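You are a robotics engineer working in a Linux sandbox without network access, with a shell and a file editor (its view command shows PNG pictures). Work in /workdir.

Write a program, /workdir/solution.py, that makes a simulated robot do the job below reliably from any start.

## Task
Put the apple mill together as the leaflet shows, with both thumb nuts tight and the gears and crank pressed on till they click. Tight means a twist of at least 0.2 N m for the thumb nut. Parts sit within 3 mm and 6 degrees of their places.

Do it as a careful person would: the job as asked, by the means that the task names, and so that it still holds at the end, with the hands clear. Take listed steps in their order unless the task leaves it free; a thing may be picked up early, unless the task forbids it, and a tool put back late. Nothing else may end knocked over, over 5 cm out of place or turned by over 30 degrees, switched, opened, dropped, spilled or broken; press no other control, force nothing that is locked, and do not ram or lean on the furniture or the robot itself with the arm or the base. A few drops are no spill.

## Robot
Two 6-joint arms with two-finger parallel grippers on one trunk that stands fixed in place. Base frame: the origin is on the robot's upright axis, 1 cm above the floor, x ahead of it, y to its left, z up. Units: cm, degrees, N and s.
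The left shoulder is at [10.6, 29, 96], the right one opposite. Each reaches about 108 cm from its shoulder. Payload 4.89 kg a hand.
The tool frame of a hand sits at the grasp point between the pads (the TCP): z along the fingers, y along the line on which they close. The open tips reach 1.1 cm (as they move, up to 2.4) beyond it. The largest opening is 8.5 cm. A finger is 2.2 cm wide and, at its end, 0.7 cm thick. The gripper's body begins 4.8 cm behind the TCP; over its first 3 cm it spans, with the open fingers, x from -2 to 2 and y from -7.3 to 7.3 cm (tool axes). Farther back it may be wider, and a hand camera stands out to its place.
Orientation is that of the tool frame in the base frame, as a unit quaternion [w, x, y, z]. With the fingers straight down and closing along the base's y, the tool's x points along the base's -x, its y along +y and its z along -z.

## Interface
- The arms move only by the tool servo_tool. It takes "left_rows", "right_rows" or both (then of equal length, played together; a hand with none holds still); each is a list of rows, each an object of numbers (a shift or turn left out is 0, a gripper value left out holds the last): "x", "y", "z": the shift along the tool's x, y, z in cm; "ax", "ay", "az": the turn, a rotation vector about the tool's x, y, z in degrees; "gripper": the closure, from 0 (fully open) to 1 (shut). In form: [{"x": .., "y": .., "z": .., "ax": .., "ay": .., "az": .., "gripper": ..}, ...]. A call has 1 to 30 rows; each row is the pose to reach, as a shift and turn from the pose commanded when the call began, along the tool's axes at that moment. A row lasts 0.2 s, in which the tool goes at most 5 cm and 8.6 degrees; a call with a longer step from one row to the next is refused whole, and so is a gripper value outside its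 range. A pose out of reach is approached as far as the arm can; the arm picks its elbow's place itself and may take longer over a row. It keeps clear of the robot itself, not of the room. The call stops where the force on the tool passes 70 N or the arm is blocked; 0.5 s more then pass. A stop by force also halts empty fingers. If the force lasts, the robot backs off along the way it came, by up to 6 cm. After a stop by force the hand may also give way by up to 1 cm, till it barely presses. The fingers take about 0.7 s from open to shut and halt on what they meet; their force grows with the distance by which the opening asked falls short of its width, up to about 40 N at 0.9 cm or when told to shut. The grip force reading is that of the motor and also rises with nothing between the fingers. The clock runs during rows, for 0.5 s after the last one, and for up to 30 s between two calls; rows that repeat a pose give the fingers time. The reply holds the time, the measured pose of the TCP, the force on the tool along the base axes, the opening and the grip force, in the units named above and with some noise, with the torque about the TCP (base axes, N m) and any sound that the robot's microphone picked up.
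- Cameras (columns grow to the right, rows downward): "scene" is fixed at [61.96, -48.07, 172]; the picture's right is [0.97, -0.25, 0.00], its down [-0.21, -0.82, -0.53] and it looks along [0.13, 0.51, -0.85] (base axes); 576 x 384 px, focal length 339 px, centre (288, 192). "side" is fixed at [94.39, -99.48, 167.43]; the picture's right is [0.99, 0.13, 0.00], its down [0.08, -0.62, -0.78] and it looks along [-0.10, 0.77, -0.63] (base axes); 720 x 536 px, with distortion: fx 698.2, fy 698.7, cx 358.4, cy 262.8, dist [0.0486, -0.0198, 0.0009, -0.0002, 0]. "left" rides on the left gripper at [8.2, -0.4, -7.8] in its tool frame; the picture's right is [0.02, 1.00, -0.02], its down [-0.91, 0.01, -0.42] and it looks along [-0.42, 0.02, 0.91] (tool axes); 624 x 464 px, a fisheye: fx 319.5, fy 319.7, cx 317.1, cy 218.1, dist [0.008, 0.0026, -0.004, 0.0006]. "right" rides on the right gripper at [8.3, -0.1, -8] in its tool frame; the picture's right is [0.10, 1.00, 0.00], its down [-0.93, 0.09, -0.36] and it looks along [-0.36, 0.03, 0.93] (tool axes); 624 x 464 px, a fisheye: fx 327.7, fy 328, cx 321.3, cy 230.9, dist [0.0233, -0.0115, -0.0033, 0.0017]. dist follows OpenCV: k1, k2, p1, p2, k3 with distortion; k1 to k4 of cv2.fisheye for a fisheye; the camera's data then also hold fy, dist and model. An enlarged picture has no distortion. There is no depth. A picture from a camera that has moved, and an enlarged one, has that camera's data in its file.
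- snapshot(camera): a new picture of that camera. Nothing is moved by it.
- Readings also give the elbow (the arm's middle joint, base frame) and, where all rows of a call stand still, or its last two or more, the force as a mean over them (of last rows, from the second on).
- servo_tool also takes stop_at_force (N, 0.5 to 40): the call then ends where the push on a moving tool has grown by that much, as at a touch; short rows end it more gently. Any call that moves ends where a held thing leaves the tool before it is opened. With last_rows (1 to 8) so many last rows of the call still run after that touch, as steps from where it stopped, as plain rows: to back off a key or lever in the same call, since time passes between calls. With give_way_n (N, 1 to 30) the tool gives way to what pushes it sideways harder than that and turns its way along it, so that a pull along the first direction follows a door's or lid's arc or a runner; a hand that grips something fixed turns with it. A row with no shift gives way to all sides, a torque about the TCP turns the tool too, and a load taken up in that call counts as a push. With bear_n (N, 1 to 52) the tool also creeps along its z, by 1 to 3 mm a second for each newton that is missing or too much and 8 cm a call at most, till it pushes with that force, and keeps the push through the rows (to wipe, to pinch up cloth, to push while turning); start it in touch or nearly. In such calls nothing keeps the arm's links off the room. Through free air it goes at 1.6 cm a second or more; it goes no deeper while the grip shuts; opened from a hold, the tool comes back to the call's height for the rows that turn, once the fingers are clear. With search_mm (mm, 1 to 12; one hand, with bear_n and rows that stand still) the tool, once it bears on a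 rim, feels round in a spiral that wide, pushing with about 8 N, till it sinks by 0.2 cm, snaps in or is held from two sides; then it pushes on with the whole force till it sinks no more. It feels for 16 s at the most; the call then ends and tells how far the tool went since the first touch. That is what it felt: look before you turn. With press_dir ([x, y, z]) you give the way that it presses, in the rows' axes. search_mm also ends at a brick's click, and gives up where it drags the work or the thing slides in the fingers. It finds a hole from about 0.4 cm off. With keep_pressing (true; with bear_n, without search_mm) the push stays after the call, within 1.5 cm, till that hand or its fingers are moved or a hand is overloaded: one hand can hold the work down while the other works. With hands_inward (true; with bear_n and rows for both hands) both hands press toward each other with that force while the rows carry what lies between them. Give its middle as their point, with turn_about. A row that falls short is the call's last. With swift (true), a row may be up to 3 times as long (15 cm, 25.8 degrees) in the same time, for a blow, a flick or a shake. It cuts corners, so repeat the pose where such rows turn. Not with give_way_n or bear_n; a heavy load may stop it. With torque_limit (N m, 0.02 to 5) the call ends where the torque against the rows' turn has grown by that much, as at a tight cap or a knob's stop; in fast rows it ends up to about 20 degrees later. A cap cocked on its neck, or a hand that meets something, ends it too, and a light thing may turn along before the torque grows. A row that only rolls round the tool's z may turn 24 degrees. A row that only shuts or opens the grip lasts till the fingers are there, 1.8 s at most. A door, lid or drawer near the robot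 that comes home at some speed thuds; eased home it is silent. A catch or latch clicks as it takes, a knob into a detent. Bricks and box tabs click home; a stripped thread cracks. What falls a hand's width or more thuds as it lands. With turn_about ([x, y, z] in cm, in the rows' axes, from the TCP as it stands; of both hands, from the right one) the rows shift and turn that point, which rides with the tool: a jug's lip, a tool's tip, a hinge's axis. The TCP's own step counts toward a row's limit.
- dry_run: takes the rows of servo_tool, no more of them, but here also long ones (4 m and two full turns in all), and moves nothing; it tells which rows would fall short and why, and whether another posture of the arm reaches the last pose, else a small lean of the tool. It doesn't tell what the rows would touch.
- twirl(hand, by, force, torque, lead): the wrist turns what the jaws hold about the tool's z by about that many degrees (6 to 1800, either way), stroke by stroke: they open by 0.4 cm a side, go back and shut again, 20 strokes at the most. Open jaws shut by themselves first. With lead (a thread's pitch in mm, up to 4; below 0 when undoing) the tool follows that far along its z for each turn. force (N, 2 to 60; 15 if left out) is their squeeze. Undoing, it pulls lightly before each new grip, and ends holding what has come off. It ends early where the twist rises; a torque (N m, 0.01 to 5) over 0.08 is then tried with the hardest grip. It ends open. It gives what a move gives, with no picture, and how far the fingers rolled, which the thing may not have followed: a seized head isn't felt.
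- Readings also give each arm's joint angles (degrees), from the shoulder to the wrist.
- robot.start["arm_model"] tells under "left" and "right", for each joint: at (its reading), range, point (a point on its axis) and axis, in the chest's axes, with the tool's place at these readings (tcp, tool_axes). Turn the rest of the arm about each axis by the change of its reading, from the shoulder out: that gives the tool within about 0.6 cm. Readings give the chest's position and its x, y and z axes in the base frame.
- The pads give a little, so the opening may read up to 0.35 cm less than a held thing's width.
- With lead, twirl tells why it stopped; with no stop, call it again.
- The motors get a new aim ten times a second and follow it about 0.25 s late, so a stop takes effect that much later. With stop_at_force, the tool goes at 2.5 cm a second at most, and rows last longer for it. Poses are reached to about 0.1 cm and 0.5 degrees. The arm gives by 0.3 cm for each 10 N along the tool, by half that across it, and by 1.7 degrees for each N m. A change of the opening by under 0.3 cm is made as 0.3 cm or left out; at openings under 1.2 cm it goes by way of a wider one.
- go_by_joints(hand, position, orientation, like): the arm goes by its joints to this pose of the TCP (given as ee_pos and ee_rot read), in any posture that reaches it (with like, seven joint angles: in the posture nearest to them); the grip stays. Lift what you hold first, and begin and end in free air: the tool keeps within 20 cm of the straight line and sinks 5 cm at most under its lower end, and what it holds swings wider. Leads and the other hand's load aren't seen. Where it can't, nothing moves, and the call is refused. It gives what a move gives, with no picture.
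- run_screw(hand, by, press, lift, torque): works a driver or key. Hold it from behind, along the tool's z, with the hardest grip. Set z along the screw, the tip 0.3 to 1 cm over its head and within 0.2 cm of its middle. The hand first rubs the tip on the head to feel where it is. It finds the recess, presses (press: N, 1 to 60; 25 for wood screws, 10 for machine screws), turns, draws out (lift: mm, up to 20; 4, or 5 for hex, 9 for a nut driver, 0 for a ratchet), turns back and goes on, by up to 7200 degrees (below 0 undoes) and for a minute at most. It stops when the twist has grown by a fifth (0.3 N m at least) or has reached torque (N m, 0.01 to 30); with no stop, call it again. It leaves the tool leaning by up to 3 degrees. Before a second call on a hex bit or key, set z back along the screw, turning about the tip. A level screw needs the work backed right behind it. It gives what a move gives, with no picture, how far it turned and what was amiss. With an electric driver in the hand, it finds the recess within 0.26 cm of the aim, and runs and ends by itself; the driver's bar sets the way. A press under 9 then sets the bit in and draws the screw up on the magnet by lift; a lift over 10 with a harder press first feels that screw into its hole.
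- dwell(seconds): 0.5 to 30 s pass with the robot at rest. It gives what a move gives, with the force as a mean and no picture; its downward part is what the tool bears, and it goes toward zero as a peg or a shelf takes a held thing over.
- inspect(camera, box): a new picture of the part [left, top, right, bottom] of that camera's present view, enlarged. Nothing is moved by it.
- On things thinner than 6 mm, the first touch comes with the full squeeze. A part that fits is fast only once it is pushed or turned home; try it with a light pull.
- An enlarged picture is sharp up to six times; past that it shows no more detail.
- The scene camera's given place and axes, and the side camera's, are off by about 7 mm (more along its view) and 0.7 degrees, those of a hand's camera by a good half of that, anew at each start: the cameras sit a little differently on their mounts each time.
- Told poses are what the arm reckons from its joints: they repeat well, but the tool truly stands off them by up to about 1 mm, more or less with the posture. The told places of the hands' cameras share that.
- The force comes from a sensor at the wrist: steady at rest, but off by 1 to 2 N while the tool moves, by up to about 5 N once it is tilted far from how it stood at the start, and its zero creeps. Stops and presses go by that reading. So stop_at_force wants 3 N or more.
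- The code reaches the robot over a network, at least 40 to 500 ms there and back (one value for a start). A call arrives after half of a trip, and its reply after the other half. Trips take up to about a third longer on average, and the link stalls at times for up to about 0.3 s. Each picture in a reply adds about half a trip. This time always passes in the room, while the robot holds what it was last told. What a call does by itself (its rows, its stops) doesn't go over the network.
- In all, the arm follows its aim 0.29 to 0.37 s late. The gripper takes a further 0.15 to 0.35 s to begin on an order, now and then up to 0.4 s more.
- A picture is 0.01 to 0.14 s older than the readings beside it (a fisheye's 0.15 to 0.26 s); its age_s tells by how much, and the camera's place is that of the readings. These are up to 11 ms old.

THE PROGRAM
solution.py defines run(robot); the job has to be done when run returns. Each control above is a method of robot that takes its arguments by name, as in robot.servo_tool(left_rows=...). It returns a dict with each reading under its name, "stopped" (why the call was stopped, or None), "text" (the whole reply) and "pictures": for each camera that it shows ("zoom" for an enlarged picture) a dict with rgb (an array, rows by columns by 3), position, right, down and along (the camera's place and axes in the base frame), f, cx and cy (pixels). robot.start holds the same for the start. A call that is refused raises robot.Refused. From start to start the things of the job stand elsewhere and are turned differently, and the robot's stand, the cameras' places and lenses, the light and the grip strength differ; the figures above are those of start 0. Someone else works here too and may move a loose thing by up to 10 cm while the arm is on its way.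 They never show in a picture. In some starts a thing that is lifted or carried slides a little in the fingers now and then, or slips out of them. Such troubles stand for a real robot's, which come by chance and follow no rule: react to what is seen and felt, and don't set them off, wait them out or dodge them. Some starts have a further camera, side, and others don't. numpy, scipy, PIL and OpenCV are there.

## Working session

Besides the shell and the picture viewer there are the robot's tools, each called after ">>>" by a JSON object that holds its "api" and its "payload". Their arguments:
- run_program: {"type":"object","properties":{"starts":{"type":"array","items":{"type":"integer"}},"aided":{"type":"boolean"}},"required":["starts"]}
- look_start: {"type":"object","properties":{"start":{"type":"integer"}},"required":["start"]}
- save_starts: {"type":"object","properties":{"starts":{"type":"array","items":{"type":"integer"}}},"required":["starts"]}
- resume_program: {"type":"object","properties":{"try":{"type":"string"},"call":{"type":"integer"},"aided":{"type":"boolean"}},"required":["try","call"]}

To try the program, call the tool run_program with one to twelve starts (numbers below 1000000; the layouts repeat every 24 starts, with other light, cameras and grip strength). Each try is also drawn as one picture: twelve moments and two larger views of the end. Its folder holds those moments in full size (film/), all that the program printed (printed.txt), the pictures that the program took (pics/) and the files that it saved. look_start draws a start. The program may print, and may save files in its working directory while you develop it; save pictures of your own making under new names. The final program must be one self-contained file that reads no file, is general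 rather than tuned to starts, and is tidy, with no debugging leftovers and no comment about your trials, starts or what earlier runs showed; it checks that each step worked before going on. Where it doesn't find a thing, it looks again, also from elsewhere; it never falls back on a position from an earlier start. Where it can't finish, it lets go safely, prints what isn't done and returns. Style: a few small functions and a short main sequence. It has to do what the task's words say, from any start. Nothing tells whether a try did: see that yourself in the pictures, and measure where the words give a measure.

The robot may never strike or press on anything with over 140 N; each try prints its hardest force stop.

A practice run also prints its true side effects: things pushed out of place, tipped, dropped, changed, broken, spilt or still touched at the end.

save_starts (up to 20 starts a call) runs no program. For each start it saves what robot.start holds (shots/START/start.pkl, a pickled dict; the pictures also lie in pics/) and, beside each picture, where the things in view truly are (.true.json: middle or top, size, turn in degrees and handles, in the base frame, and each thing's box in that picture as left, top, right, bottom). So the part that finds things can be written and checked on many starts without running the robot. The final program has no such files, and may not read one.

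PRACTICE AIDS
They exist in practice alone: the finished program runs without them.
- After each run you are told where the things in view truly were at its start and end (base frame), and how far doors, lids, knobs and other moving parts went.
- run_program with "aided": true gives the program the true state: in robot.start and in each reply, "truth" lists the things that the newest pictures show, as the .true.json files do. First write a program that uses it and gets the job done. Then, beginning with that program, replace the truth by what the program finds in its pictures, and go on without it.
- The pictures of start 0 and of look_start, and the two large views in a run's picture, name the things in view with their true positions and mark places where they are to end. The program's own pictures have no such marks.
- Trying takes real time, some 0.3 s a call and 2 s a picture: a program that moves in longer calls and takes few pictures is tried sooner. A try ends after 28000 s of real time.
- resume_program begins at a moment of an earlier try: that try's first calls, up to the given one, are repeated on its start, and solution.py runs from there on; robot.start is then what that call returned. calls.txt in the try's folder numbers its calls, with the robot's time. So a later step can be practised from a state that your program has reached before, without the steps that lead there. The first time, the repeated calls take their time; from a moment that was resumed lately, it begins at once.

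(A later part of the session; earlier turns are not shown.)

```bash
cd /workdir && cat src/e_calibrate.py src/f_find.py src/g_bench.py
```

```text
# ---------------------------------------------------------------- calibrating the hand cameras

def features(view):
    grey = cv2.createCLAHE(3.0, (4, 4)).apply(cv2.cvtColor(view.rgb, cv2.COLOR_RGB2GRAY))
    spots, codes = cv2.SIFT_create(1500, contrastThreshold=0.02).detectAndCompute(grey, None)
    return view.rays(np.array([spot.pt for spot in spots]) - 0.25), np.sqrt(codes / codes.sum(1, keepdims=True))


def crossing(A, B, a, b):
    """For rays a and b of cameras A and B: by how many degrees they miss, where they meet, and how squarely."""
    a, b = np.einsum("...ij,...j->...i", A[..., :3, :3], a), np.einsum("...ij,...j->...i", B[..., :3, :3], b)
    base, normal = B[..., :3, 3] - A[..., :3, 3], np.cross(a, b)
    sine = norm(normal, axis=1) + 1e-9
    along_a, along_b = ((np.cross(base, ray) * normal).sum(1) / sine ** 2 for ray in (b, a))
    miss = np.degrees((normal * base).sum(1) / sine / np.hypot(along_a, along_b))
    return miss, A[..., :3, 3] + along_a[:, None] * a, sine * (np.minimum(along_a, along_b) > 18)


def shared_rays(views):
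    """The features that two views share: the numbers of both views, and the rays in each."""
    found, matches = [features(view) for view in views], []
    for i, j in itertools.combinations(range(len(views)), 2):
        likeness = found[i][1] @ found[j][1].T
        second, best = 1 - np.partition(likeness, -2, axis=1)[:, -2:].T
        a, b = found[i][0], found[j][0][likeness.argmax(1)]
        miss, _, sine = crossing(views[i].told, views[j].told, a, b)
        good = (best < 0.62 * second) & (abs(miss) < 1.8) & (sine > 0.08)
        matches.append((np.full(good.sum(), i), np.full(good.sum(), j), a[good], b[good]))
    return [np.concatenate(column) for column in zip(*matches)]


def calibrate(views):
    """Adjusts the views' poses till they agree; returns each camera's correction and the points seen."""
    i, j, a, b = shared_rays(views)
    hands = np.array([view.hand for view in views])
    prior = np.kron(inv(0.4 ** 2 * (hands[:, None] == hands) + 0.035 ** 2 * np.eye(len(views))), np.eye(6))
    errors, rows = np.zeros((len(views), 6)), np.arange(len(i))
    for width in (1.0, 0.7, 0.5, 0.35, 0.25, 0.18, 0.12, 0.1, 0.1, 0.1):
        poses = np.array([view.told @ motion(error) for view, error in zip(views, errors)])
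        miss, points, sine = crossing(poses[i], poses[j], a, b)
        slopes = np.zeros((len(i), len(views), 6))
        for k, step in enumerate(map(motion, np.eye(6) * 0.01)):
            slopes[rows, i, k] = (crossing(poses[i] @ step, poses[j], a, b)[0] - miss) / 0.01
            slopes[rows, j, k] = (crossing(poses[i], poses[j] @ step, a, b)[0] - miss) / 0.01
        slopes = slopes.reshape(len(i), -1)
        weighted = slopes.T / (width ** 2 + miss ** 2) / (1 + (miss / width) ** 2)
        errors -= np.linalg.solve(weighted @ slopes + prior, weighted @ miss + prior @ errors.ravel()).reshape(-1, 6)
    for view, error in zip(views, errors):
        view.pose = view.told @ motion(error)
    log('calibration', len(i), (abs(miss) < 0.1).sum(), np.bincount(np.r_[i, j][np.tile(abs(miss) < 0.1, 2)]), [(errors[hands == h].mean(0), errors[hands == h].std(0)) for h in HANDS])  #dbg
    return {hand: motion(errors[hands == hand].mean(0)) for hand in HANDS}, points[(abs(miss) < 0.1) & (sine > 0.25)]


def commonest(values, width):
    """The value round which most of the values gather."""
    middle = values[(abs(values[:, None] - values) < width).sum(1).argmax()]
    return float(np.median(values[abs(values - middle) < 2 * width]))
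# ---------------------------------------------------------------- finding things on the table

CELL = 0.25


class TopView:
    """Maps of the edges that the views agree on, at any height over a patch of the table."""

    def __init__(self, views, low, high, table):
        self.views, self.low, self.table, self.levels = views, np.array(low, float), table, {}
        self.size = (np.ceil((high - self.low) / CELL / 4) * 4).astype(int)

    def level(self, height):
        """Edge directions as doubled angles, so that texture with no direction cancels out."""
        if height not in self.levels:
            xs, ys = np.meshgrid(*(self.low[k] + (np.arange(0, self.size[k], 4) + 1.5) * CELL for k in (0, 1)))
            points = np.c_[xs.ravel(), ys.ravel(), np.full(xs.size, self.table + height)]
            total, weights = np.zeros((*self.size[::-1], 2), np.float32), 0.25
            for view in self.views:
                rays = view.pose[:3, 3] - points
                weight = np.clip(unit(rays)[:, 2] * 3 - 1.5, 0.02, 1) * view.clear(points) * np.minimum(1, 45 / norm(rays, axis=1))
                weight = cv2.erode(np.float32(weight.reshape(xs.shape)), None)
                weight, pixels = (cv2.resize(np.float32(a), tuple(self.size))
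                                  for a in (weight, view.project(points).reshape(*xs.shape, 2)))
                total += weight[..., None] * directions(cv2.remap(view.image, pixels, None, cv2.INTER_LINEAR))
                weights += weight
            total /= weights[..., None]
            self.levels[height] = cv2.split(cv2.GaussianBlur(total, (0, 0), 0.7) - 0.7 * cv2.blur(total, (13, 13)))
        return self.levels[height]

    def match(self, kind, stance):
        """The poses, best first, at which the outline of a part in that stance lies on the most edges."""
        edges = outline(kind, stance)
        radius = norm(edges[:, :2], axis=1).max()
        border = math.ceil(radius / CELL) + 1
        heights = np.round(edges[:, 2] * 2) / 2
        maps = {height: [np.pad(m, border) for m in self.level(height)] for height in set(heights)}
        period = kind.period(stance)
        best, yaws = np.zeros(self.size[::-1], np.float32), np.zeros(self.size[::-1], np.float32)
        for yaw in np.linspace(0, period, math.ceil(math.radians(period) * radius / 0.6), endpoint=False):
            cells = np.round(apply(turn("z", yaw), edges[:, :3])[:, :2] / CELL).astype(int) + border
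            angles = 2 * (np.arctan2(edges[:, 4], edges[:, 3]) + math.radians(yaw))
            score = np.zeros_like(best)
            for (x, y), angle, height in zip(cells, angles, heights):
                for share, part in zip((-math.cos(angle), -math.sin(angle)), maps[height]):
                    cv2.scaleAdd(part[y:y + len(best), x:x + best.shape[1]], share / len(edges), score, score)
            yaws[score > best] = yaw
            best = np.maximum(best, score)
        ys, xs = np.nonzero((best == ndimage.maximum_filter(best, 11)) & (best > max(0.04, 0.55 * best.max())))
        return [(best[y, x], shift(*(self.low + CELL * np.array([x, y])), self.table) @ turn("z", yaws[y, x]) @ stance)
                for y, x in sorted(zip(ys, xs), key=lambda cell: -best[cell])]


def directions(image):
    gx, gy = cv2.Sobel(image, -1, 1, 0, scale=1 / 8), cv2.Sobel(image, -1, 0, 1, scale=1 / 8)
    xx, xy, yy = (cv2.transform(a, np.ones((1, 3), np.float32)) for a in (gx * gx, gx * gy, gy * gy))
    return cv2.merge([xx - yy, 2 * xy]) / (xx + yy + 0.06 ** 2)[..., None]


def outline(kind, stance):
    """Some fairly level edges of a part in that stance, as they show from above."""
    eye = apply(inv(stance), 1000 * UP)
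    edges = kind.shape.edges(eye)
    edges = edges[~kind.shape.hides(edges[:, :3] + 0.1 * unit(eye), eye)]
    edges = np.c_[apply(stance, edges[:, :3]), edges[:, 3:] @ stance[:3, :3].T]
    edges = edges[abs(edges[:, 5]) < 0.65]
    covered = (norm(edges[:, None, :2] - edges[:, :2], axis=2) < 0.25) & (edges[:, None, 2] < edges[:, 2] - 0.3)
    edges = edges[~covered.any(1)]
    return edges[np.random.default_rng(0).permutation(len(edges))[:max(80, int(3 * kind.shape.radius))]]


def lying(T, place, yaw):
    """Uncertainty of a thing that lies on the table, in its own axes."""
    up = abs(T[2, :3])
    return np.r_[place * (1 - up) + 0.06 * up, 0.15 * (1 - up) + yaw * up]


def best_views(views, shape, T, count=3):
    points = apply(T, shape.corners[::len(shape.corners) // 20 + 1])

    def worth(view):
        ray = view.pose[:3, 3] - points.mean(0)
        return view.clear(points).mean() ** 2 * ray[2] / (ray @ ray)

    return sorted(views, key=worth, reverse=True)[:count]


def merit(found):
    return (found.score - 0.25) * found.count ** 0.25


def is_free(shape, T, others):
    """Whether none of the other things is in that place already."""
    return all(gap(shape, T, other, P) > -0.45 and norm(apply(T, shape.middle) - apply(P, other.middle)) > 1.5
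               for other, P in others)


def tell_rollers(views, kinds, poses, others):
    """Which kind of roller lies at each of the poses, and which way it points, as (kind, pose)."""
    others = [*others, *((ROLLER.shape, T @ shift(z=-0.3)) for T in poses)]

    @lru_cache(None)
    def evidence(kind, number, angle):
        T, total = poses[number] @ turn("z", angle), 0.0
        for view in best_views(views, kind.shape, T, 6):
            edges = view.edges(kind.shape, T, others)
            ends = edges[abs(edges[:, 1]) > 8.3]
            total += (Scan(view, ends, T).support() - 0.3).sum() if len(ends) else 0
        log('roller', kind.name, number, angle, round(total))  #dbg
        return total

    ways = [[max(((kind, number, angle) for angle in (0, 180)), key=lambda way: evidence(*way))
             for number, kind in enumerate(order)] for order in itertools.permutations(kinds, len(poses))]
    best = max(ways, key=lambda choice: sum(evidence(*way) for way in choice))
    return [(kind, poses[number] @ turn("z", angle)) for kind, number, angle in best]


def find_leaflet(views, points, table):
    """The leaflet is the leaning plane that most of the raised points lie on."""
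    points = points[(points[:, 2] > table + 1) & (points[:, 2] < table + 28) & (norm(points[:, :2], axis=1) < 160)]
    options = []
    for yaw in range(-60, 61):
        ahead, aside, up = apply(turn("z", -yaw), points).T
        foot = ahead - (up - table) / math.tan(math.radians(60))
        middle = commonest(foot, 0.25)
        on = abs(foot - middle) < 0.35
        options.append((on.sum(), turn("z", yaw) @ shift(middle, np.percentile(aside[on], (1, 99)).mean(), table)))
    count, T = max(options, key=lambda option: option[0])
    found = fit(LEAFLET.shape, T, best_views(views, LEAFLET.shape, T, 5), (0.2, 2, 0.03, 0.1, 0.3, 0.7))
    return [found.pose] if count > 40 else []


def on_table(tabletop, points, rim):
    """Whether all the points are at least `rim` inside the table top at that pose."""
    return (abs(apply(inv(tabletop), points)[..., :2]) < TABLE.shape.corners[:, :2].max(0) - rim).all((-1, -2))


def find_table(top, points):
    """The table top is the oblong that lies on edges, and round the points that were seen at its height."""
    grain = points[abs(points[:, 2] - top.table) < 0.25, None]
    return max(top.match(TABLE, np.eye(4)), key=lambda guess: guess[0] * on_table(guess[1], grain, -1).mean() ** 3)[1]
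# ---------------------------------------------------------------- the bench: what is where, and how to get there

class Thing:
    """`seat` is its pose on the frame once it is fitted; `held` is its pose in the tool that has it by `grip`."""

    def __init__(self, kind, pose):
        self.kind, self.shape, self.pose = kind, kind.shape, pose
        self.seat = self.grip = self.held = None

    def has_fallen(self):
        return all(((self.pose @ self.kind.alike)[:, 2, :3] @ T[2, :3]).max() < 0.8 for T in self.kind.stances)


# Tool poses of the right arm, mirrored for the left: x, y, and turns about z, x and y.
SURVEY = [shift(x, y, 109) @ turn("z", a) @ turn("x", b) @ turn("y", c) @ DOWN for x, y, a, b, c in (
    (80, -30, -100, -15, 25), (78, -72, -90, 0, 15), (66, -60, 10, 25, -10), (70, -44, 130, 10, -10),
    (80, -46, 90, 10, 30), (74, -6, 90, -15, 25), (68, -20, -10, -20, -10))]
VIEWPOINTS = (shift(), shift(-7, -4, 1), shift(-4, 3, 2))
PARKED = shift(40, -68, 113) @ turn("z", -45) @ DOWN
PARKED_JOINTS = posture("right", PARKED)
WORKSPACE = np.array([(42, -94), (132, 94)])
STOCK = (FRAME, HOPPER, GUARD, DISH, ROLLER, REST, BOARD, CRANK, LARGE_GEAR, SMALL_GEAR, BAR, NUT, CRATE)
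MOVABLE = (HOPPER, GUARD, DISH, BOARD, CRANK, LARGE_GEAR, SMALL_GEAR, BAR, NUT)
SEEN = 0.42


def raised(side, T, level):
    """The pose lifted to a level, and drawn toward the shoulder as far as that needs."""
    inward = unit((mirrored(side, shift(*SHOULDER))[:3, 3] - T[:3, 3]) * (1, 1, 0))
    poses = [shift(*(inward * pull + UP * max(0, level - T[2, 3]))) @ T for pull in range(0, 30, 2)]
    return next((U for U in poses if posture(side, U)[2] > 14), None)


class Bench:
    """The arms and the things on the table; nothing is put down in the `reserved` shapes.

    `handled` is the part that a hand went for last."""

    def __init__(self, robot):
        self.arms = [Arm(robot, side) for side in HANDS]
        self.things, self.reserved, self.viewpoints = [], [], itertools.cycle(VIEWPOINTS)
        self.table = self.tabletop = self.frame = self.handled = None

    def all(self, kind):
        return [thing for thing in self.things if thing.kind is kind]

    def fitted(self):
        return [thing for thing in self.things if thing.seat is not None]

    def loose(self):
        """The parts that may be moved out of the way."""
        return [thing for thing in self.things if thing.kind in MOVABLE and thing.seat is None]

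    def imagine(self, gone, added=()):
        bench = copy.copy(self)
        bench.things = [thing for thing in self.things if thing not in gone] + list(added)
        return bench

    def besides(self, *things):
        return [(thing.shape, thing.pose) for thing in self.things if thing not in things]

    def other(self, arm):
        return self.arms[arm is self.arms[0]]

    def put(self, thing, T):
        """Notes a thing's new pose; the frame and the fitted parts go along with each other."""
        thing.pose = T
        if thing.seat is not None:
            self.frame.pose = T @ inv(thing.seat)
        for part in self.fitted():
            part.pose = self.frame.pose @ part.seat

    def room(self, arm, T, opening, part=None, held=None, enough=1.0, alone=False):
        """The least gap round the arm with its tool at T, about to take a part or holding it.

        If it works alone, the other arm counts as parked."""
        q, fingers, other = posture(arm.side, T), jaws(round(opening, 1)), self.other(arm)
        if np.isnan(q).any() or apply(T, fingers.corners)[:, 2].min() < self.table + 0.1:
            return -1.0
        balls, radii = arm_balls(arm.side, q)
        if (balls[WRIST, 0] - radii[WRIST]).min() < TRUNK_FRONT:
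            return -1.0
        shapes = [(fingers, T), (arm.housing, T)] + ([] if held is None else [(part.shape, T @ held)])
        gaps = [enough, (balls[:, 2] - radii).min() - self.table - 1]
        gaps += [apply(P, shape.corners)[:, 2].min() - self.table for shape, P in shapes[1:]]
        there = mirrored(other.side, PARKED) if alone else other.pose
        for shape, P in self.besides(part) + [(jaws(round(other.opening, 1)), there), (other.housing, there)]:
            gaps += [gap(*moving, shape, P, enough) for moving in shapes]
            gaps.append(shape.closest(apply(inv(P), balls[LOWER_ARM]), enough + 5.5) - 5.5)
            if min(gaps) < -0.3:
                return -1.0
        their, sizes = arm_balls(other.side, PARKED_JOINTS if alone else other.joints)
        gaps.append((norm(balls[:, None] - their, axis=2) - radii[:, None] - sizes).min() - 2)
        return min(gaps + [shape.closest(apply(inv(P), their), enough + 8) - 8 for shape, P in shapes])

    def route(self, arm, goal, opening):
        """The lowest way to the goal that keeps well clear of everything, and above where loose parts may be put."""
        load, start = arm.load, arm.aim
        lowest = apply(load.held, load.shape.corners) if load else jaws(0).corners
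        floor = self.table + 10 + max(-(lowest @ T[2, :3]).min() for T in (start, goal))
        for margin, level in itertools.product((2.5, 0.8), np.arange(floor, self.table + 48, 4)):
            a, b = raised(arm.side, start, level), raised(arm.side, goal, level)
            if a is None or b is None:
                continue
            across = sweep(arm.side, posture(arm.side, a), posture(arm.side, b))
            legs = straight(start, a, 2) + straight(b, goal, 2)
            needs = [min(norm((T - end)[:axes, 3]) for end in (start, goal))
                     for poses, axes in ((across, 3), (legs, 2)) for T in poses]
            if all(self.room(arm, T, opening, load, load and load.held, 2.6) > min(margin, 0.35 * need - 0.3)
                   for T, need in zip(across + legs, needs)):
                return straight(start, a) + [a] + across + straight(b, goal) + [goal] * 2
        raise Trouble(f"there is no free way for the {arm.side} arm")

    def travel(self, arm, goal, opening=None):
        if not arm.follow(self.route(arm, goal, max(arm.opening, opening or 0)), opening):
            raise Trouble(f"the {arm.side} arm was {arm.stopped}")

    def park(self, arm):
        goal = mirrored(arm.side, PARKED)
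        if self.table is None:
            arm.follow(sweep(arm.side, arm.joints, posture(arm.side, goal)))
        elif apart(arm.pose, goal)[0] > 2:
            self.travel(arm, goal)

    def measure(self, thing, views, sigma, coarse=True):
        found = fit(thing.shape, thing.pose, views, sigma, self.besides(thing), coarse)
        log('    fit', thing.kind.name, round(found.score, 2), found.count, numbers(inv(thing.pose) @ found.pose))  #dbg
        drawn(views, thing, found, self.besides(thing))  #dbg
        return found

    def confirm(self, thing, view, sigma):
        for wider in (1, 3):
            found = self.measure(thing, [view], wider * sigma)
            if found.score > SEEN:
                return self.put(thing, found.pose)
        raise Trouble(f"the {thing.kind.name} is not where it was")

    def tour(self):
        """Pictures of the whole table from high above it, each time from somewhat different places."""
        views, aside = [], next(self.viewpoints)
        for arm in self.arms[::-1]:
            self.park(self.other(arm))
            for T in SURVEY:
                way = sweep(arm.side, arm.joints, posture("right", aside @ T))
                arm.follow(way + way[-1:] * 2, WIDEST)
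                views.append(arm.look())
        return views

    def survey(self):
        """Looks over the table, and finds whatever is new or no longer where it was."""
        views = self.tour()
        if self.table is None:
            self.get_bearings(views)
        top = TopView(views, *WORKSPACE, self.table)
        self.forget_moved(views, [thing for thing in self.things if thing.seat is None and thing.kind is not LEAFLET])
        self.look_for(FRAME, top)
        if not self.all(FRAME):
            raise Trouble("the frame is not to be seen")
        self.frame = self.all(FRAME)[0]
        self.put(self.frame, self.frame.pose)
        for kind in STOCK:
            self.look_for(kind, top)

    def get_bearings(self, views):
        corrections, points = calibrate(views)
        for arm in self.arms:
            arm.correction = corrections[arm.side]
        over = ((points[:, :2] > WORKSPACE[0]) & (points[:, :2] < WORKSPACE[1])).all(1) & (points[:, 2] > 40)
        self.table = commonest(points[over, 2], 0.12)
        self.tabletop = find_table(TopView(views, *WORKSPACE, self.table), points)
        self.things = [Thing(LEAFLET, T) for T in find_leaflet(views, points, self.table)]

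    def forget_moved(self, views, things):
        for thing in things:
            found = self.measure(thing, best_views(views, thing.shape, thing.pose), lying(thing.pose, 0.1, 1), False)
            if found.score < SEEN or thing is self.handled:
                self.things.remove(thing)

    def candidates(self, kind, top, others):
        """Fits of the kind at the places where the top view suggests it, the likeliest first."""
        shape, fits = kind.shape, []

        def may_be(T):
            middle = apply(T, [shape.middle])
            return on_table(self.tabletop, middle, 0) and reach(middle) < 110 + shape.radius and is_free(shape, T, others)

        for number, stance in enumerate(kind.stances + kind.falls):
            for T in itertools.islice(filter(may_be, (T for _, T in top.match(kind, stance))), 4 + 2 * kind.count):
                for P in T @ turns("z", 2 if kind is FRAME else 1):
                    riders = [(part.shape, P @ part.seat) for part in self.fitted() if kind is FRAME]
                    found = fit(shape, P, best_views(top.views, shape, P), lying(P, 0.3, 30 / shape.radius), others + riders)
                    fits.append((merit(found) * (1 if number < len(kind.stances) else 0.87), found))
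        return [found for _, found in sorted(fits, key=first, reverse=True) if found.count > 100]

    def look_for(self, kind, top):
        kinds = [LONG_ROLLER, SHORT_ROLLER] if kind is ROLLER else [kind] * kind.count
        for thing in self.things:
            if thing.kind in kinds:
                kinds.remove(thing.kind)
        others, poses = self.besides(*self.fitted() * (kind is FRAME)), []
        for found in self.candidates(kind, top, others) if kinds else ():
            free = is_free(kind.shape, found.pose, others + [(kind.shape, T) for T in poses])
            if found.score > SEEN and free and len(poses) < len(kinds):
                poses.append(found.pose)
                log('found', kind.name, round(found.score, 2), found.pose[:3, 3], round(heading(found.pose)), found.pose[2, :3])  #dbg
        finds = tell_rollers(top.views, kinds, poses, others) if kind is ROLLER else zip(kinds, poses)
        self.things += [Thing(*find) for find in finds]
```

```bash
cd /workdir && cat src/h_plan.py src/j_main.py
```

```text
# ---------------------------------------------------------------- choosing arms, grips and places

BACK, PLAY, RELEASE, STOPOVER = 9.0, 1.6, 0.8, 7.0

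# One arm takes a part at `start` and brings it to `end`; `direct` is False if that is only a stopover.
Plan = namedtuple("Plan", "cost arm part grip start end direct")
NO_PLAN = Plan(np.inf, *[None] * 6)

# Poses that will do for a part, the way by which it leaves them, the hands that may be used,
# how far it is turned on there, and whether it takes a firm grip.
Goal = namedtuple("Goal", "poses way hands twist firm", defaults=[3 * UP, HANDS, 0, False])

# The room that the mill takes up while it is built, and the room that the hands need round it.
MILL = Kind("mill", Shape([box(span(11), (-12, 9.5), (0, 1.8)), box(span(8.2), (-11, 8), (1.8, 16.7)),
                           box(span(3.5), (8, 9.65), span(0.6, AXLE_HEIGHT))]))
BASE = Shape(MILL.shape.solids[:1])
BALL = Shape(lathe((-5.5, 4), (-3, 6), (3, 6), (5.5, 4)))
WORKROOM = Shape([box(span(13), (-14, 11.5), (0, 20)), box(span(10), (-26, 19), (5, 20))])


class Holds:
    """The ways for an arm to hold a part at a goal; the fingers open by `play` there."""

    def __init__(self, bench, arm, part, goal, play=PLAY):
        self.bench, self.arm, self.part, self.way, self.play, self.judged = bench, arm, part, goal.way, play, {}
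        self.poses = (np.array(goal.poses)[:, None] @ part.kind.alike).reshape(-1, 4, 4)
        tools = self.poses @ np.array([grip.pose for grip in part.kind.grips])[:, None]
        lean = np.degrees(np.arccos(np.clip(-tools[..., 2, 2], -1, 1)))
        costs = np.where((lean < (3 if goal.twist else 72)) & (arm.side in goal.hands), (lean / 30) ** 2, np.inf)
        onward = [tools @ turn("z", angle) for angle in range(0, goal.twist + 1, 20)]
        costs += np.max([strain(arm.side, T) for T in (tools @ shift(z=-BACK), shift(*goal.way) @ tools, *onward)], 0)
        costs[[goal.firm and grip.rough for grip in part.kind.grips]] = np.inf
        self.bounds = dict(zip(part.kind.grips, costs))

    def crowding(self, grip, P):
        """How near the hand comes to other things there: 0 if far, infinite if it might touch."""
        T, wide, least = P @ grip.pose, grip.width + self.play, 1.0
        if gap(self.arm.housing, T, self.part.shape, P) < 0.5:
            return np.inf
        out = shift(*self.way) @ T
        held = [T, shift(*self.way / 3) @ T, out] + [raised(self.arm.side, out, out[2, 3] + rise) for rise in (4, 8)]
        stations = [(T @ shift(z=-back), wide) for back in (0, 2, 5, BACK)] + [(U, grip.width) for U in held if U is not None]
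        for U, opening in stations:
            least = min(least, self.bench.room(self.arm, U, opening, self.part, alone=True))
            if least < 0.15:
                return np.inf
        rolls = posture(self.arm.side, np.array([U for U, _ in stations]))[:, 5]
        return 4 * (1 - least) ** 2 if np.ptp(rolls) < 90 else np.inf

    def best(self, grip):
        """The cost and the part's pose for the best use of one grip."""
        if grip not in self.judged:
            best, bounds = (np.inf, None), self.bounds[grip]
            for p in np.argsort(bounds):
                if bounds[p] >= best[0] - 0.2:
                    break
                best = min(best, (bounds[p] + self.crowding(grip, self.poses[p]), self.poses[p]), key=first)
            self.judged[grip] = best
        return self.judged[grip]


def best_carry(takes, puts):
    """The best hand and grip with which to both take a part and put it down."""
    best = NO_PLAN
    options = [(take.bounds[grip].min() + put.bounds[grip].min() + grip.cost, grip, take, put)
               for take, put in zip(takes, puts) for grip in take.bounds]
    for bound, grip, take, put in sorted(options, key=first):
        if bound >= best.cost - 0.2:
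            break
        cost, start = take.best(grip)
        if cost < best.cost:
            more, end = put.best(grip)
            best = min(best, Plan(cost + more + grip.cost, take.arm, take.part, grip, start, end, True), key=first)
    return best


def free_spots(bench, part, middle, keep_out=(), room=2.0, falls=False):
    """Poses on the table, nearest to `middle` first, where the part has room round it."""
    grid = np.mgrid[48:105:3, -75:76:3].reshape(2, -1).T
    stances = [T for T in part.kind.stances + part.kind.falls * falls if apply(T, part.shape.corners)[:, 2].min() < 0.2]
    random, others, used = np.random.default_rng(0), [*bench.besides(part), *keep_out], set()
    for x, y in grid[np.argsort(norm(grid - middle, axis=1))]:
        if any(math.dist((x, y), place) < 5 for place in used):
            continue
        site = shift(x, y, bench.table) @ turn("z", random.uniform(0, 60))
        for T in (site @ turn("z", yaw) @ S for S in stances for yaw in np.arange(0, part.kind.period(S), 60)):
            if on_table(bench.tabletop, apply(T, part.shape.corners), 3) \
                    and all(gap(part.shape, T, *other, room) >= room for other in others):
                used.add((x, y))
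                yield T


def both_hands(bench, part, goal, play=PLAY):
    return [Holds(bench, arm, part, goal, play) for arm in bench.arms]


def can_hold(hands, most=np.inf):
    return any(holds.best(grip)[0] < most for holds in hands for grip in holds.bounds)


def can_take(bench, part):
    return can_hold(both_hands(bench, part, Goal([part.pose])), 9)


def plan_carry(bench, part, goal):
    """Brings the part to the goal, or else to the first of one or two stopovers on the table."""
    takes, puts = both_hands(bench, part, Goal([part.pose])), both_hands(bench, part, goal, RELEASE)
    best, reached, leading = best_carry(takes, puts), [], []
    spots = free_spots(bench, part, (68, 0.3 * goal.poses[0][1, 3]), falls=part.has_fallen())
    for count, spot in zip(range(200 * (can_hold(takes) and can_hold(puts))), spots):
        if best.cost < STOPOVER + 2 + count / 6:
            break
        there = both_hands(bench, part, Goal([spot]))
        leg, onward = best_carry(takes, there)._replace(direct=False), best_carry(there, puts).cost
        best = min(best, leg._replace(cost=leg.cost + STOPOVER + onward), key=first)
        reached.append((leg.cost, there, leg))
        leading.append((onward, there))
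    for (cost, here, leg), (onward, there) in itertools.product(sorted(reached, key=first)[:40], sorted(leading, key=first)[:10]):
        cost += 2 * STOPOVER + onward
        if cost < best.cost - STOPOVER:
            best = min(best, leg._replace(cost=cost + best_carry(here, there).cost), key=first)
    return best


def plan_aside(bench, part, keep_out):
    """Brings the part elsewhere on the table, with as much room round it as can be had."""
    plan = NO_PLAN
    for room in (8, 4, 2, 1.2):
        spots = list(itertools.islice(free_spots(bench, part, (70, part.pose[1, 3]), keep_out, room), 30))
        plan = min(plan, plan_carry(bench, part, Goal(spots)) if spots else NO_PLAN, key=first)
        if plan.cost < STOPOVER:
            break
    return plan


def rear_arm(bench, F):
    """The arm on the side to which the frame turns its back."""
    return bench.arms[int(F[1, 1] < 0)]


def plan_prop(bench, F, x, alone=False):
    """A pose for the shut fingers 1 cm behind the back wall, under the shaft at x."""
    arm, tips, options = rear_arm(bench, F), box(span(PAD / 2), span(0.75), span(0, tip_reach(0))).low, []
    for swing, lean, roll in itertools.product(range(-60, 61, 10), (50, 35, 65), range(0, 360, 30)):
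        T = turn("z", swing) @ turn("x", -lean) @ DOWN @ turn("z", roll)
        ends = apply(T, tips)
        T = F @ shift(x - ends[:, 0].mean(), WALL + 1.9 - ends[:, 1].min(), 7.5 - ends[:, 2].mean()) @ T
        options.append((strain(arm.side, T) + (swing / 30) ** 2 + 0.3 * (roll % 90 > 0), T))
    return next((T for cost, T in sorted(options, key=first) if cost < 9
                 and all(bench.room(arm, U, 0, alone=alone) > 0.9 for U in (T, T @ shift(z=-4)))), None)


class Ways:
    """The best ways for the frame over the table, from where it stands to each pose of a grid.

    A way costs by its length, by how near it passes things, and by the loose parts that must be moved out of it."""

    def __init__(self, bench, stays=None):
        frame, middle = bench.frame, shift(*BASE.middle[:2])
        grid = np.array([[[shift(x, y)] for y in range(-56, 57, 2)] for x in range(-44, 15, 2)])
        grid = grid @ frame.pose @ middle @ turns("z", 48) @ inv(middle)
        self.poses, nodes = grid.reshape(-1, 4, 4), np.arange(grid.size // 16).reshape(grid.shape[:3])
        self.start = abs(self.poses - frame.pose).sum((1, 2)).argmin()
        self.things = [thing for thing in bench.things if thing is not frame]
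        self.room = np.array([self.gaps([(thing.shape, thing.pose)]) - 2 * (thing.kind is LEAFLET) for thing in self.things])
        self.blocked = self.room < np.minimum(1.8, self.room[:, [self.start]] - 0.3)
        self.reach = reach(self.spread(circle(WALL, 4))).max(1)
        barred = (self.reach > max(92, self.reach[self.start] + 2)) | ~on_table(bench.tabletop, self.spread([BASE.middle]), 8)
        toll = 0.08 + 0.04 * np.clip(3.5 - self.room, 0, 2).sum(0) + 1e3 * barred
        clearing = np.array([1.5 + t.shape.radius / 5 if t.kind in MOVABLE and t is not stays else 1e3 for t in self.things])
        a = nodes[1:-1, 1:-1].ravel()
        steps = [(x, y, 0) for x in (-1, 0, 1) for y in (-1, 0, 1) if x or y] + [(0, 0, s) for s in SIDES]
        ends = [np.roll(nodes, step, (0, 1, 2))[1:-1, 1:-1].ravel() for step in steps]
        costs = [norm(step) * toll[b] + clearing @ (self.blocked[:, b] > self.blocked[:, a]) for step, b in zip(steps, ends)]
        graph = csr_matrix((np.concatenate(costs), (np.tile(a, len(steps)), np.concatenate(ends))), (nodes.size,) * 2)
        self.costs, self.before = csgraph.dijkstra(graph, indices=self.start, return_predecessors=True, limit=100)
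        self.costs[~on_table(bench.tabletop, self.spread(BASE.corners), 0)] = np.inf

    def spread(self, points):
        """Where these points of the frame are at each pose."""
        return points @ self.poses[:, :3, :3].transpose(0, 2, 1) + self.poses[:, None, :3, 3]

    def gaps(self, things):
        """At each pose, the distance from the frame's outline to the nearest of the (shape, pose) things."""
        points = np.vstack([apply(T, shape.skin) for shape, T in things])
        points = np.unique((2 * points[points[:, 2] < self.poses[0, 2, 3] + 15, :2]).round() @ (0.5, 0.5j))
        middles, back = np.complex64([self.spread([BASE.middle])[:, 0, :2] @ (1, 1j), self.poses[:, :2, 0] @ (1, -1j)])
        least = np.full(len(middles), np.inf, np.float32)
        for point in np.complex64(points):
            local = (point - middles) * back
            least = np.minimum(least, np.maximum(abs(local.real) - 11, abs(local.imag) - 10.75))
        return least

    def best(self, costs):
        """With these costs for the poses added, the ways from the best on: cost, poses and the parts that lie in it."""
        costs = costs + self.costs
        while np.isfinite(costs.min()):
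            cost, nodes = costs.min(), [costs.argmin()]
            change = self.poses - self.poses[nodes[0]]
            log('way to', self.poses[nodes[0]][:3, 3], round(heading(self.poses[nodes[0]])), round(costs.min(), 1))  #dbg
            costs[(norm(change[:, :2, 3], axis=1) < 2.5) & (norm(change[:, :2, 0], axis=1) < 0.2)] = np.inf
            while nodes[-1] != self.start:
                nodes.append(self.before[nodes[-1]])
            yield cost, self.poses[nodes[::-1]], list(itertools.compress(self.things, self.blocked[:, nodes].any(1)))


def plan_shove(bench, way):
    """The hand and grip that bring the frame farthest along its way, and over how many poses."""
    takes = both_hands(bench, bench.frame, Goal([bench.frame.pose]))
    for count in range(len(way), 1, -1):
        puts = both_hands(bench, bench.frame, Goal([way[count - 1]]))
        for holds in puts:
            for grip, bounds in holds.bounds.items():
                bounds += strain(holds.arm.side, way[:count] @ grip.pose).max()
        plan = best_carry(takes, puts)
        if plan is not NO_PLAN:
            return plan, count
    raise Trouble("neither hand can move the frame")


def workplaces(bench):
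    """Ways to poses of the frame at which one arm can work at its front and the other at its back."""
    ways = Ways(bench)
    outward, across = -ways.poses[:, 0, 1], abs(ways.poses[:, 1, 3])
    costs = (np.maximum([ways.reach - 77, across - 20, 20 * outward, *(5 - ways.room) * ~ways.blocked], 0) ** 2).sum(0) / 16
    costs[ways.start] -= 2
    costs[(ways.reach > 84.5) | (outward > 0.3) | (outward < -0.6)] = np.inf
    return ways.best(costs)


def rollers(F):
    """The kinds of roller and the x of their shafts; the hand has room for the second only if it is the near one."""
    return [(LONG_ROLLER, AXLE), (SHORT_ROLLER, -AXLE)][::1 if F[0, 0] > 0 else -1]


def plan_workplace(bench):
    """The way to the best workplace at which the whole job can be done, and the parts that have to be moved first."""
    frame, loose = bench.frame, bench.loose()
    bare, parts = bench.imagine(loose), [thing for thing in bench.things if thing.kind.grips]
    empty, best = bare.imagine([frame]), (np.inf, None, None)
    for cost, way, blockers in workplaces(bench):
        if cost >= best[0]:
            break
        place = way[-1]
        then = bench.imagine([part for part in parts if part.kind is not rollers(place)[1][0]], [Thing(MILL, place)])
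        if any(plan_prop(then, place, s * AXLE, alone=True) is None for s in SIDES):
            continue
        last = then.imagine([], [Thing(HOPPER, place @ shift(z=HOPPER_HEIGHT))])
        blockers += [part for part in parts
                     if part not in [frame, *blockers] and not can_take(last if part.kind is GUARD else then, part)]
        log('  blockers', [(part.kind.name, can_take(bare, part)) for part in blockers])  #dbg
        if all(part in loose and can_take(empty, part) for part in blockers):
            detour = 0 if all(can_take(bare, part) for part in blockers) else 12
            best = min(best, (cost + detour, way, blockers), key=first)
    if best[1] is None:
        raise Trouble("there is no place to work on the frame")
    return best[1:]
# ---------------------------------------------------------------- the job

def seats(bench):
    """The leaflet's steps in their order; each is worked out when its turn has come."""
    yield Seat(DISH, shift(z=1.45), UP, 13, 1.2)
    yield from (Seat(kind, shift(x, 0, AXLE_HEIGHT), UP, 5.5, 1.8) for kind, x in rollers(bench.frame.pose))
    yield from (Seat(BOARD, shift(6.6 * s, 0, 8.05), UP, 7.1, 4.5) for s in SIDES)
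    yield from (Seat(BAR, shift(0, WALL * s, WALL_TOP), UP, 5.2, 2.55) for s in SIDES)
    yield from (Seat(NUT, shift(0, WALL * s, 13.35), UP, 4, 1.35, 0.78) for s in SIDES)
    yield Seat(SMALL_GEAR, on_shaft(-AXLE, -8.15), OUT, 6, 3.1, 0.2)
    yield Seat(LARGE_GEAR, meshing(bench.all(SMALL_GEAR)[0]), OUT, 8, 5.4, 0.2)
    yield Seat(CRANK, on_shaft(AXLE, -11.1), OUT, 5.3, 2.4, 0.2)
    yield Seat(HOPPER, shift(z=HOPPER_HEIGHT), UP, 5.2, 2.7)
    yield Seat(GUARD, bench.all(HOPPER)[0].seat @ shift(z=7.2), UP, 4.5, 1.7)


def clear_hands(bench):
    for arm in sorted(bench.arms, key=lambda arm: arm.load is not None):
        empty_hand(bench, arm)


def persist(bench, step, *arguments):
    """Does a step; after a mishap it clears the hands, looks over the table and tries anew, rather by another grip."""
    for attempt in range(8):
        try:
            if attempt or bench.frame is None:
                clear_hands(bench)
                bench.survey()
                checkpoint(bench, 'survey')  #dbg
            step(bench, *arguments)
            return True
        except Trouble as trouble:
            log('TROUBLE', trouble)  #dbg
            print(f"Mishap: {trouble}.")
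            if bench.handled:
                bench.handled.grip.cost += 0.7
    return False


def finish(bench):
    """Leaves both hands empty and clear; a load with no free way to a place is lowered where it is."""
    for arm in sorted(bench.arms, key=lambda arm: arm.load is not None):
        with suppress(Trouble):
            empty_hand(bench, arm)
        with suppress(Trouble):
            if arm.load:
                arm.slide(shift(z=bench.table - arm.pose[2, 3]) @ arm.aim, 0.4, stop_at_force=4)
                let_go(arm)
            bench.park(arm)


def run(robot):
    bench = Bench(robot)
    done = persist(bench, stand_frame) and all(persist(bench, mount, seat) for seat in seats(bench))
    finish(bench)
    fitted = [part.kind for part in bench.fitted()]
    missing = [kind.name for kind in PARTS if fitted.count(kind) < kind.count]
    print("The mill is put together." if done else f"Not fitted: {', '.join(missing)}.")
```

```bash
cd /workdir && cat src/i_steps.py
```

```text
# ---------------------------------------------------------------- carrying parts

def pinched(part, place, angle):
    """Uncertainty of a held part, in its own axes: it can only slide along the pads, and a gear roll between them."""
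    closing, rolling = abs(part.held[1, :3]), UP * (part.kind in (SMALL_GEAR, LARGE_GEAR))
    return np.r_[place * (1 - closing) + 0.05 * closing, 0.6 * (1 - closing) + angle * (closing + rolling)]


def grasp(bench, plan):
    arm, part, grip = plan.arm, plan.part, plan.grip
    log('plan', part.kind.name, arm.side, round(plan.cost, 1), 'direct' if plan.direct else 'stopover', plan.end[:3, 3], 'tool z', (plan.start @ grip.pose)[:3, 2], (plan.end @ grip.pose)[:3, 2])  #dbg
    bench.handled, part.grip = part, grip
    bench.park(bench.other(arm))
    bench.put(part, plan.start)
    bench.travel(arm, part.pose @ grip.pose @ shift(z=-BACK), grip.width + PLAY)
    bench.confirm(part, arm.look(), lying(part.pose, 0.3, 15 / part.shape.radius))
    T = part.pose @ grip.pose
    if not (arm.slide(T @ shift(z=-5)) and arm.slide(T, 0.5, stop_at_force=6)):
        raise Trouble(f"the fingers met something on their way to the {part.kind.name}")
    arm.open(0)
    if abs(arm.opening - grip.width) > min(0.45, 0.5 * grip.width):
        raise Trouble(f"the fingers missed the {part.kind.name}")
    along_pads = motion(numbers(inv(arm.pose) @ T) * (1, 0, 1, 0, 1, 0))
    arm.load, part.held = part, along_pads @ inv(grip.pose)


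def take(bench, plan):
    grasp(bench, plan)
    if not plan.arm.slide(shift(z=3) @ plan.arm.aim, 0.5, stop_at_force=16):
        let_go(plan.arm)
        raise Trouble(f"the {plan.part.kind.name} is caught on something")


def see_load(bench, arm, view):
    """Measures how the load sits in the fingers; it may have slid in them."""
    part = arm.load
    part.pose = arm.pose @ part.held
    still = bench.measure(part, [view], pinched(part, 0.08, 0.5), coarse=False)
    slid = bench.measure(part, [view], pinched(part, 0.5, 5))
    if slid.count > 40 and slid.score > still.score + min(0.15, 1.8 / math.sqrt(slid.count)):
        log('    SLID')  #dbg
        part.pose = slid.pose
    elif still.count > 250 and still.score > 0.55:
        part.pose = still.pose
    part.held = inv(arm.pose) @ part.pose


def let_go(arm):
    part, arm.load = arm.load, None
    arm.open(max(arm.opening, part.grip.width + RELEASE))
    arm.slide(arm.aim @ shift(z=-BACK))


def set_down(bench, arm, spot):
    part = arm.load
    bench.travel(arm, shift(z=3) @ spot @ inv(part.held))
    see_load(bench, arm, arm.look())
    T = spot @ inv(part.held)
    if arm.slide(shift(z=0.6) @ T, 0.5, stop_at_force=6):
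        arm.slide(shift(z=-0.8) @ T, 0.1, stop_at_force=4)
    let_go(arm)
    bench.put(part, spot)
    bench.confirm(part, arm.look(), lying(spot, 0.3, 15 / part.shape.radius))


def fetch(bench, part, goal):
    """Gets the part into a hand that can bring it to the goal; a fallen one is first laid the right way up."""
    if part.has_fallen():
        move_aside(bench, part)
    for _ in range(5):
        plan = plan_carry(bench, part, goal)
        if plan is NO_PLAN:
            make_room(bench, part, goal, 0)
            continue
        take(bench, plan)
        if plan.direct:
            return plan
        set_down(bench, plan.arm, plan.end)
    raise Trouble(f"the {part.kind.name} can't be brought to its place")


def make_room(bench, part, goal, depth):
    """Moves aside a neighbour that keeps the hands from the part or from its goal."""
    ends = [(part.shape, T) for T in (part.pose, goal.poses[0])]
    near = sorted((thing for thing in bench.loose() + [bench.frame] * (not bench.fitted()) if thing is not part),
                  key=lambda thing: min(gap(*end, thing.shape, thing.pose, 30) for end in ends) + 30 * (thing is bench.frame))
    for count, thing in enumerate(near if depth < 3 else (), 1):
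        plan = plan_carry(bench.imagine(near[:count]), part, goal)
        if plan is NO_PLAN:
            continue
        keep_out = [(part.shape, plan.end)]
        for T in (plan.start @ plan.grip.pose, plan.end @ plan.grip.pose):
            balls = arm_balls(plan.arm.side, posture(plan.arm.side, T))[0][LOWER_ARM]
            keep_out += [(jaws(WIDEST), T), (plan.arm.housing, T), *((BALL, shift(*ball)) for ball in balls)]
        if thing is not bench.frame:
            return move_aside(bench, thing, keep_out, depth + 1)
        ways = Ways(bench, stays=part)
        for _, way, blockers in ways.best(np.where(ways.gaps(keep_out) > 3, 0, np.inf)):
            return move_frame(bench, way, blockers, depth + 1)
    raise Trouble(f"there is no way to move the {part.kind.name}")


def move_aside(bench, part, keep_out=(), depth=0):
    for _ in range(5):
        plan = plan_aside(bench, part, [*keep_out, *bench.reserved])
        if plan is NO_PLAN:
            make_room(bench, part, Goal([part.pose]), depth)
            continue
        take(bench, plan)
        set_down(bench, plan.arm, plan.end)
        if plan.direct:
            return
    raise Trouble(f"there is no room for the {part.kind.name}")


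def stands_at(thing, T):
    return np.less(apart(thing.pose, T), (1.5, 4)).all()


def move_frame(bench, way, blockers, depth=0):
    """Clears the way and slides the frame along it; lifted by one wall, it would pry the fingers open."""
    frame, eased = bench.frame, shift(z=0.8)
    bench.reserved += [(BASE, T) for T in way[::2]]
    for part in blockers:
        if stands_at(frame, way[0]):
            move_aside(bench, part, depth=depth)
    while len(way) > 1 and stands_at(frame, way[0]):
        plan, count = plan_shove(bench, way)
        arm, tools = plan.arm, eased @ way[:count] @ plan.grip.pose
        grasp(bench, plan)
        arm.slide(eased @ arm.aim)
        arm.follow([T for A, B in zip([arm.aim, *tools[1:]], tools[1:]) for T in straight(A, B, 0.5, 2.6)], stop_at_force=40)
        arm.slide(shift(z=tools[0, 2, 3] - eased[2, 3] - arm.pose[2, 3]) @ arm.pose, 0.3)
        let_go(arm)
        frame.pose = shift(*frame.pose[:2, 3], bench.table) @ turn("z", heading(frame.pose))
        bench.confirm(frame, arm.look(), lying(frame.pose, 0.5, 1.5))
        way = way[count - 1:]


def stand_frame(bench):
    """Stands the frame where both arms can work on it, after moving the parts that it would hit or hem in."""
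    for _ in range(5):
        way, blockers = plan_workplace(bench)
        bench.reserved = [(WORKROOM, way[-1])]
        move_frame(bench, way, blockers)
        if stands_at(bench.frame, way[-1]):
            return
    raise Trouble("the frame can't be brought to a workplace")


def empty_hand(bench, arm):
    """Puts down what the hand holds, or draws it back from what it may stand round, and parks it."""
    part = arm.load
    if part and part.kind is FRAME:
        let_go(arm)
    elif part and arm.has_lost_hold():
        bench.things.remove(part)
        let_go(arm)
    elif part:
        for spot in itertools.islice(free_spots(bench, part, arm.pose[:2, 3]), 300):
            cost, end = Holds(bench, arm, part, Goal([spot]), RELEASE).best(part.grip)
            if cost < 9:
                set_down(bench, arm, end)
                break
    elif bench.table and arm.pose[2, 3] < bench.table + 28 and bench.room(arm, arm.pose, arm.opening, enough=2) < 2:
        arm.open(arm.opening + RELEASE)
        arm.slide(arm.aim @ shift(z=-5), 0.5, stop_at_force=10)
    bench.park(arm)


# ---------------------------------------------------------------- fitting parts

OUT = np.array([0.0, -1.0, 0.0])
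FIRST_TURN = 120
SPIRAL = [shift(*turn("z", 137.5 * k)[:2, 0] * 0.065 * math.sqrt(k)) for k in range(2, 22)]
TWISTS = [turn("z", s * angle) for angle in (3, 6, 9, 12) for s in SIDES]
HELD_BY_WALL = (DISH, HOPPER)  # These would tilt if the hand bore on them to feel round.
STANDING = np.array([0.2, 0.2, 0.08, 0.2, 0.2, 0.6])

# The kind of part, where it goes on the frame, and the way out from there. So far along that way it is
# well clear of the frame (entry), about to touch it (hover), and as far in as it goes freely (stop).
Seat = namedtuple("Seat", "kind pose way entry hover stop", defaults=[0.0])


def on_shaft(x, y):
    return shift(x, y, AXLE_HEIGHT) @ turn("x", 90)


def meshing(small):
    """The large gear's place, turned so that its teeth go between those of the small one."""
    angle = heading(turn("x", -90) @ small.seat)
    return on_shaft(AXLE, -8.15) @ turn("z", (180 - 12 * angle) / 16)


def prop(bench, x):
    """Sets the shut fingers against the back wall, behind a shaft, so that the frame can't give way."""
    F = bench.frame.pose
    arm, T = rear_arm(bench, F), plan_prop(bench, F, x)
    if T is None:
        raise Trouble("the other hand can't get behind the frame")
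    arm.open(0)
    bench.travel(arm, T @ shift(z=-4))
    arm.slide(T, 0.5, stop_at_force=5)
    arm.slide(shift(*F[:3, :3] @ OUT * 2.4) @ T, 0.1, stop_at_force=4)


class Fitting:
    """A held part on its way into its seat."""

    def __init__(self, bench, plan, seat):
        self.bench, self.arm, self.part, self.seat = bench, plan.arm, plan.part, seat
        self.place, self.aside, self.arm.clicked = inv(bench.frame.pose) @ plan.end, np.eye(4), False
        self.landmark = bench.all(HOPPER)[0] if seat.kind is GUARD else bench.frame

    def tool(self, distance):
        off = self.seat.pose @ shift(z=distance) @ self.aside @ inv(self.seat.pose)
        return self.bench.frame.pose @ off @ self.place @ inv(self.part.held)

    def distance(self):
        return (inv(self.bench.frame.pose) @ self.arm.pose @ self.part.held - self.place)[:3, 3] @ self.seat.way

    def inward(self):
        return self.bench.frame.pose[:3, :3] @ -self.seat.way

    def sight(self, slack=1):
        view = self.arm.look()
        see_load(self.bench, self.arm, view)
        self.bench.confirm(self.landmark, view, STANDING * (slack, slack, 1, 1, 1, slack))
        if self.part.kind is LARGE_GEAR and self.distance() > 3:
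            self.mesh(view)

    def mesh(self, view):
        """Sees how the small gear's teeth stand now."""
        small = self.bench.all(SMALL_GEAR)[0]
        found = self.bench.measure(small, [view], (0.08, 0.08, 0.08, 0.5, 0.5, 8))
        if found.score > SEEN:
            small.seat = small.seat @ turn("z", heading(inv(small.pose) @ found.pose))
            self.place = min(meshing(small) @ LARGE_GEAR.alike, key=lambda T: apart(T, self.place)[1])

    def line_up(self):
        self.aside = np.eye(4)
        self.sight(2)
        for _ in range(3):
            self.arm.slide(self.tool(self.seat.hover), 0.5, stop_at_force=6)
            self.sight()
            log('    hover off', numbers(inv(self.tool(self.seat.hover) @ self.part.held) @ self.part.pose))  #dbg
            if np.less(apart(self.part.pose, self.tool(self.seat.hover) @ self.part.held), (0.1, 0.55)).all():
                break

    def is_in(self):
        log('    distance', round(self.distance(), 2))  #dbg
        return self.distance() < self.seat.stop + 0.18

    def withdraw(self):
        """Draws the part out again; False if it holds fast."""
        before = self.distance()
        out = shift(*self.inward() * min(0, before - self.seat.entry)) @ self.arm.aim
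        return self.arm.slide(out, 0.15, stop_at_force=4 if self.seat.stop else 10) \
            or self.distance() > before + 0.6 and self.withdraw()

    def advance(self):
        self.arm.slide(self.tool(self.seat.stop - 0.3), 0.2 if self.seat.way is UP else 0.12,
                       stop_at_force=3.5 if self.part.kind in HELD_BY_WALL else 6)

    def peck(self, tries):
        """Where the part has caught, eases it off and tries it a little aside."""
        middle, caught = self.aside, self.distance()
        for aside in tries:
            if self.is_in():
                return
            if self.distance() < caught - 0.5:
                return self.peck(tries)
            self.arm.slide(self.tool(caught + 0.25), 0.2)
            self.aside = middle @ aside
            if self.arm.slide(self.tool(caught + 0.25), 0.1, stop_at_force=5):
                self.advance()

    def insert(self):
        self.bench.travel(self.arm, self.tool(self.seat.entry))
        if self.seat.way is OUT:
            self.sight(2)
            prop(self.bench, self.place[0, 3])
        for attempt in range(3):
            self.line_up()
            checkpoint(self.bench, 'hover ' + self.part.kind.name)  #dbg
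            self.advance()
            if self.part.kind is LARGE_GEAR and 1.1 < self.distance() < 1.7:
                self.peck(TWISTS)
            if self.part.kind in HELD_BY_WALL or attempt == 2:
                self.peck(SPIRAL)
            elif attempt or not self.is_in():
                self.arm.feel(self.inward())
            self.sight()
            if self.is_in() and (self.part.kind is not NUT or self.start_thread()):
                return
            self.withdraw()
        raise Trouble(f"the {self.part.kind.name} doesn't go into its place")

    def start_thread(self):
        """Turns the nut on without letting go of it, and tries it with a light pull."""
        nut, held = shift(z=-0.12) @ self.arm.pose @ self.part.held, self.part.held
        self.arm.follow([nut @ turn("z", -angle) @ inv(held) for angle in range(0, FIRST_TURN + 1, 8)])
        self.arm.slide(self.arm.pose)
        return not self.withdraw() and self.is_in()

    def tighten(self):
        self.place = self.place @ turn("z", -FIRST_TURN)
        height, self.part.held = self.distance(), inv(self.part.grip.pose)
        self.arm.open(self.part.grip.width + RELEASE)
        self.arm.slide(self.tool(height), 0.2)
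        for _ in range(5):
            self.arm.call("twirl", hand=self.arm.side, by=1800, torque=0.35, lead=1.25)
            if "torque asked for" in self.arm.stopped and self.distance() < height - 0.3:
                return
        let_go(self.arm)
        raise Trouble("the thumb nut doesn't come tight")

    def press(self):
        """Pushes harder and harder till the part clicks home, and takes the other hand off the frame."""
        start, before, helper = self.arm.pose, self.arm.force, self.bench.other(self.arm)
        for depth in np.arange(0.4, 5.5, 0.25):
            if self.arm.clicked or apart(start, self.arm.pose)[0] > 2.8 or norm(self.arm.force - before) > 56:
                break
            self.arm.slide(shift(*self.inward() * depth) @ start)
        self.arm.slide(self.arm.pose)
        helper.slide(shift(*self.inward() * 1.5) @ helper.aim @ shift(z=-3), 1)
        if not self.arm.clicked and self.withdraw():
            raise Trouble(f"the {self.part.kind.name} doesn't click home")

    def leave(self):
        """Lets go, and checks that the part sits in its place."""
        bench, part = self.bench, self.part
        let_go(self.arm)
        view, part.seat = self.arm.look(), self.place
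        bench.confirm(self.landmark, view, STANDING * (3, 3, 1, 1, 1, 3))
        found = bench.measure(part, [view], (0.15, 0.15, 0.15, 1.5, 1.5, 1.5))
        log('   seated', part.kind.name, round(found.score, 2), numbers(inv(part.pose) @ found.pose))  #dbg
        if not self.seat.stop and (found.score < SEEN or np.greater(apart(part.pose, found.pose), (0.28, 5)).any()):
            part.seat, part.pose = None, found.pose
            raise Trouble(f"the {part.kind.name} doesn't sit in its place")
        checkpoint(bench, 'done ' + part.kind.name)  #dbg


def mount(bench, seat):
    """Fits the part for this seat; of two alike, it takes the one that lies more to the seat's side."""
    if any(part.kind is seat.kind and apart(part.seat, seat.pose)[0] < 2 for part in bench.fitted()):
        return
    F = bench.frame.pose
    loose = [part for part in bench.all(seat.kind) if part.seat is None]
    if not loose:
        raise Trouble(f"the {seat.kind.name} is not to be seen")
    part = max(loose, key=lambda part: part.pose[1, 3] * (F @ seat.pose - F)[1, 3])
    goal = Goal([F @ seat.pose], F[:3, :3] @ seat.way * seat.entry, HANDS if seat.way is UP else [bench.other(rear_arm(bench, F)).side],
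                FIRST_TURN * (seat.kind is NUT), True)
    bench.reserved = [(WORKROOM, F)]
    for thing in bench.loose() if seat.way is OUT else ():
        if thing.kind in (HOPPER, CRANK) and thing is not part and gap(thing.shape, thing.pose, WORKROOM, F) < 0:
            move_aside(bench, thing)
    fitting = Fitting(bench, fetch(bench, part, goal), seat)
    try:
        fitting.insert()
        if seat.kind is NUT:
            fitting.tighten()
        elif seat.way is OUT:
            fitting.press()
    except Trouble:
        if fitting.arm.load:
            fitting.withdraw()
        raise
    fitting.leave()
```

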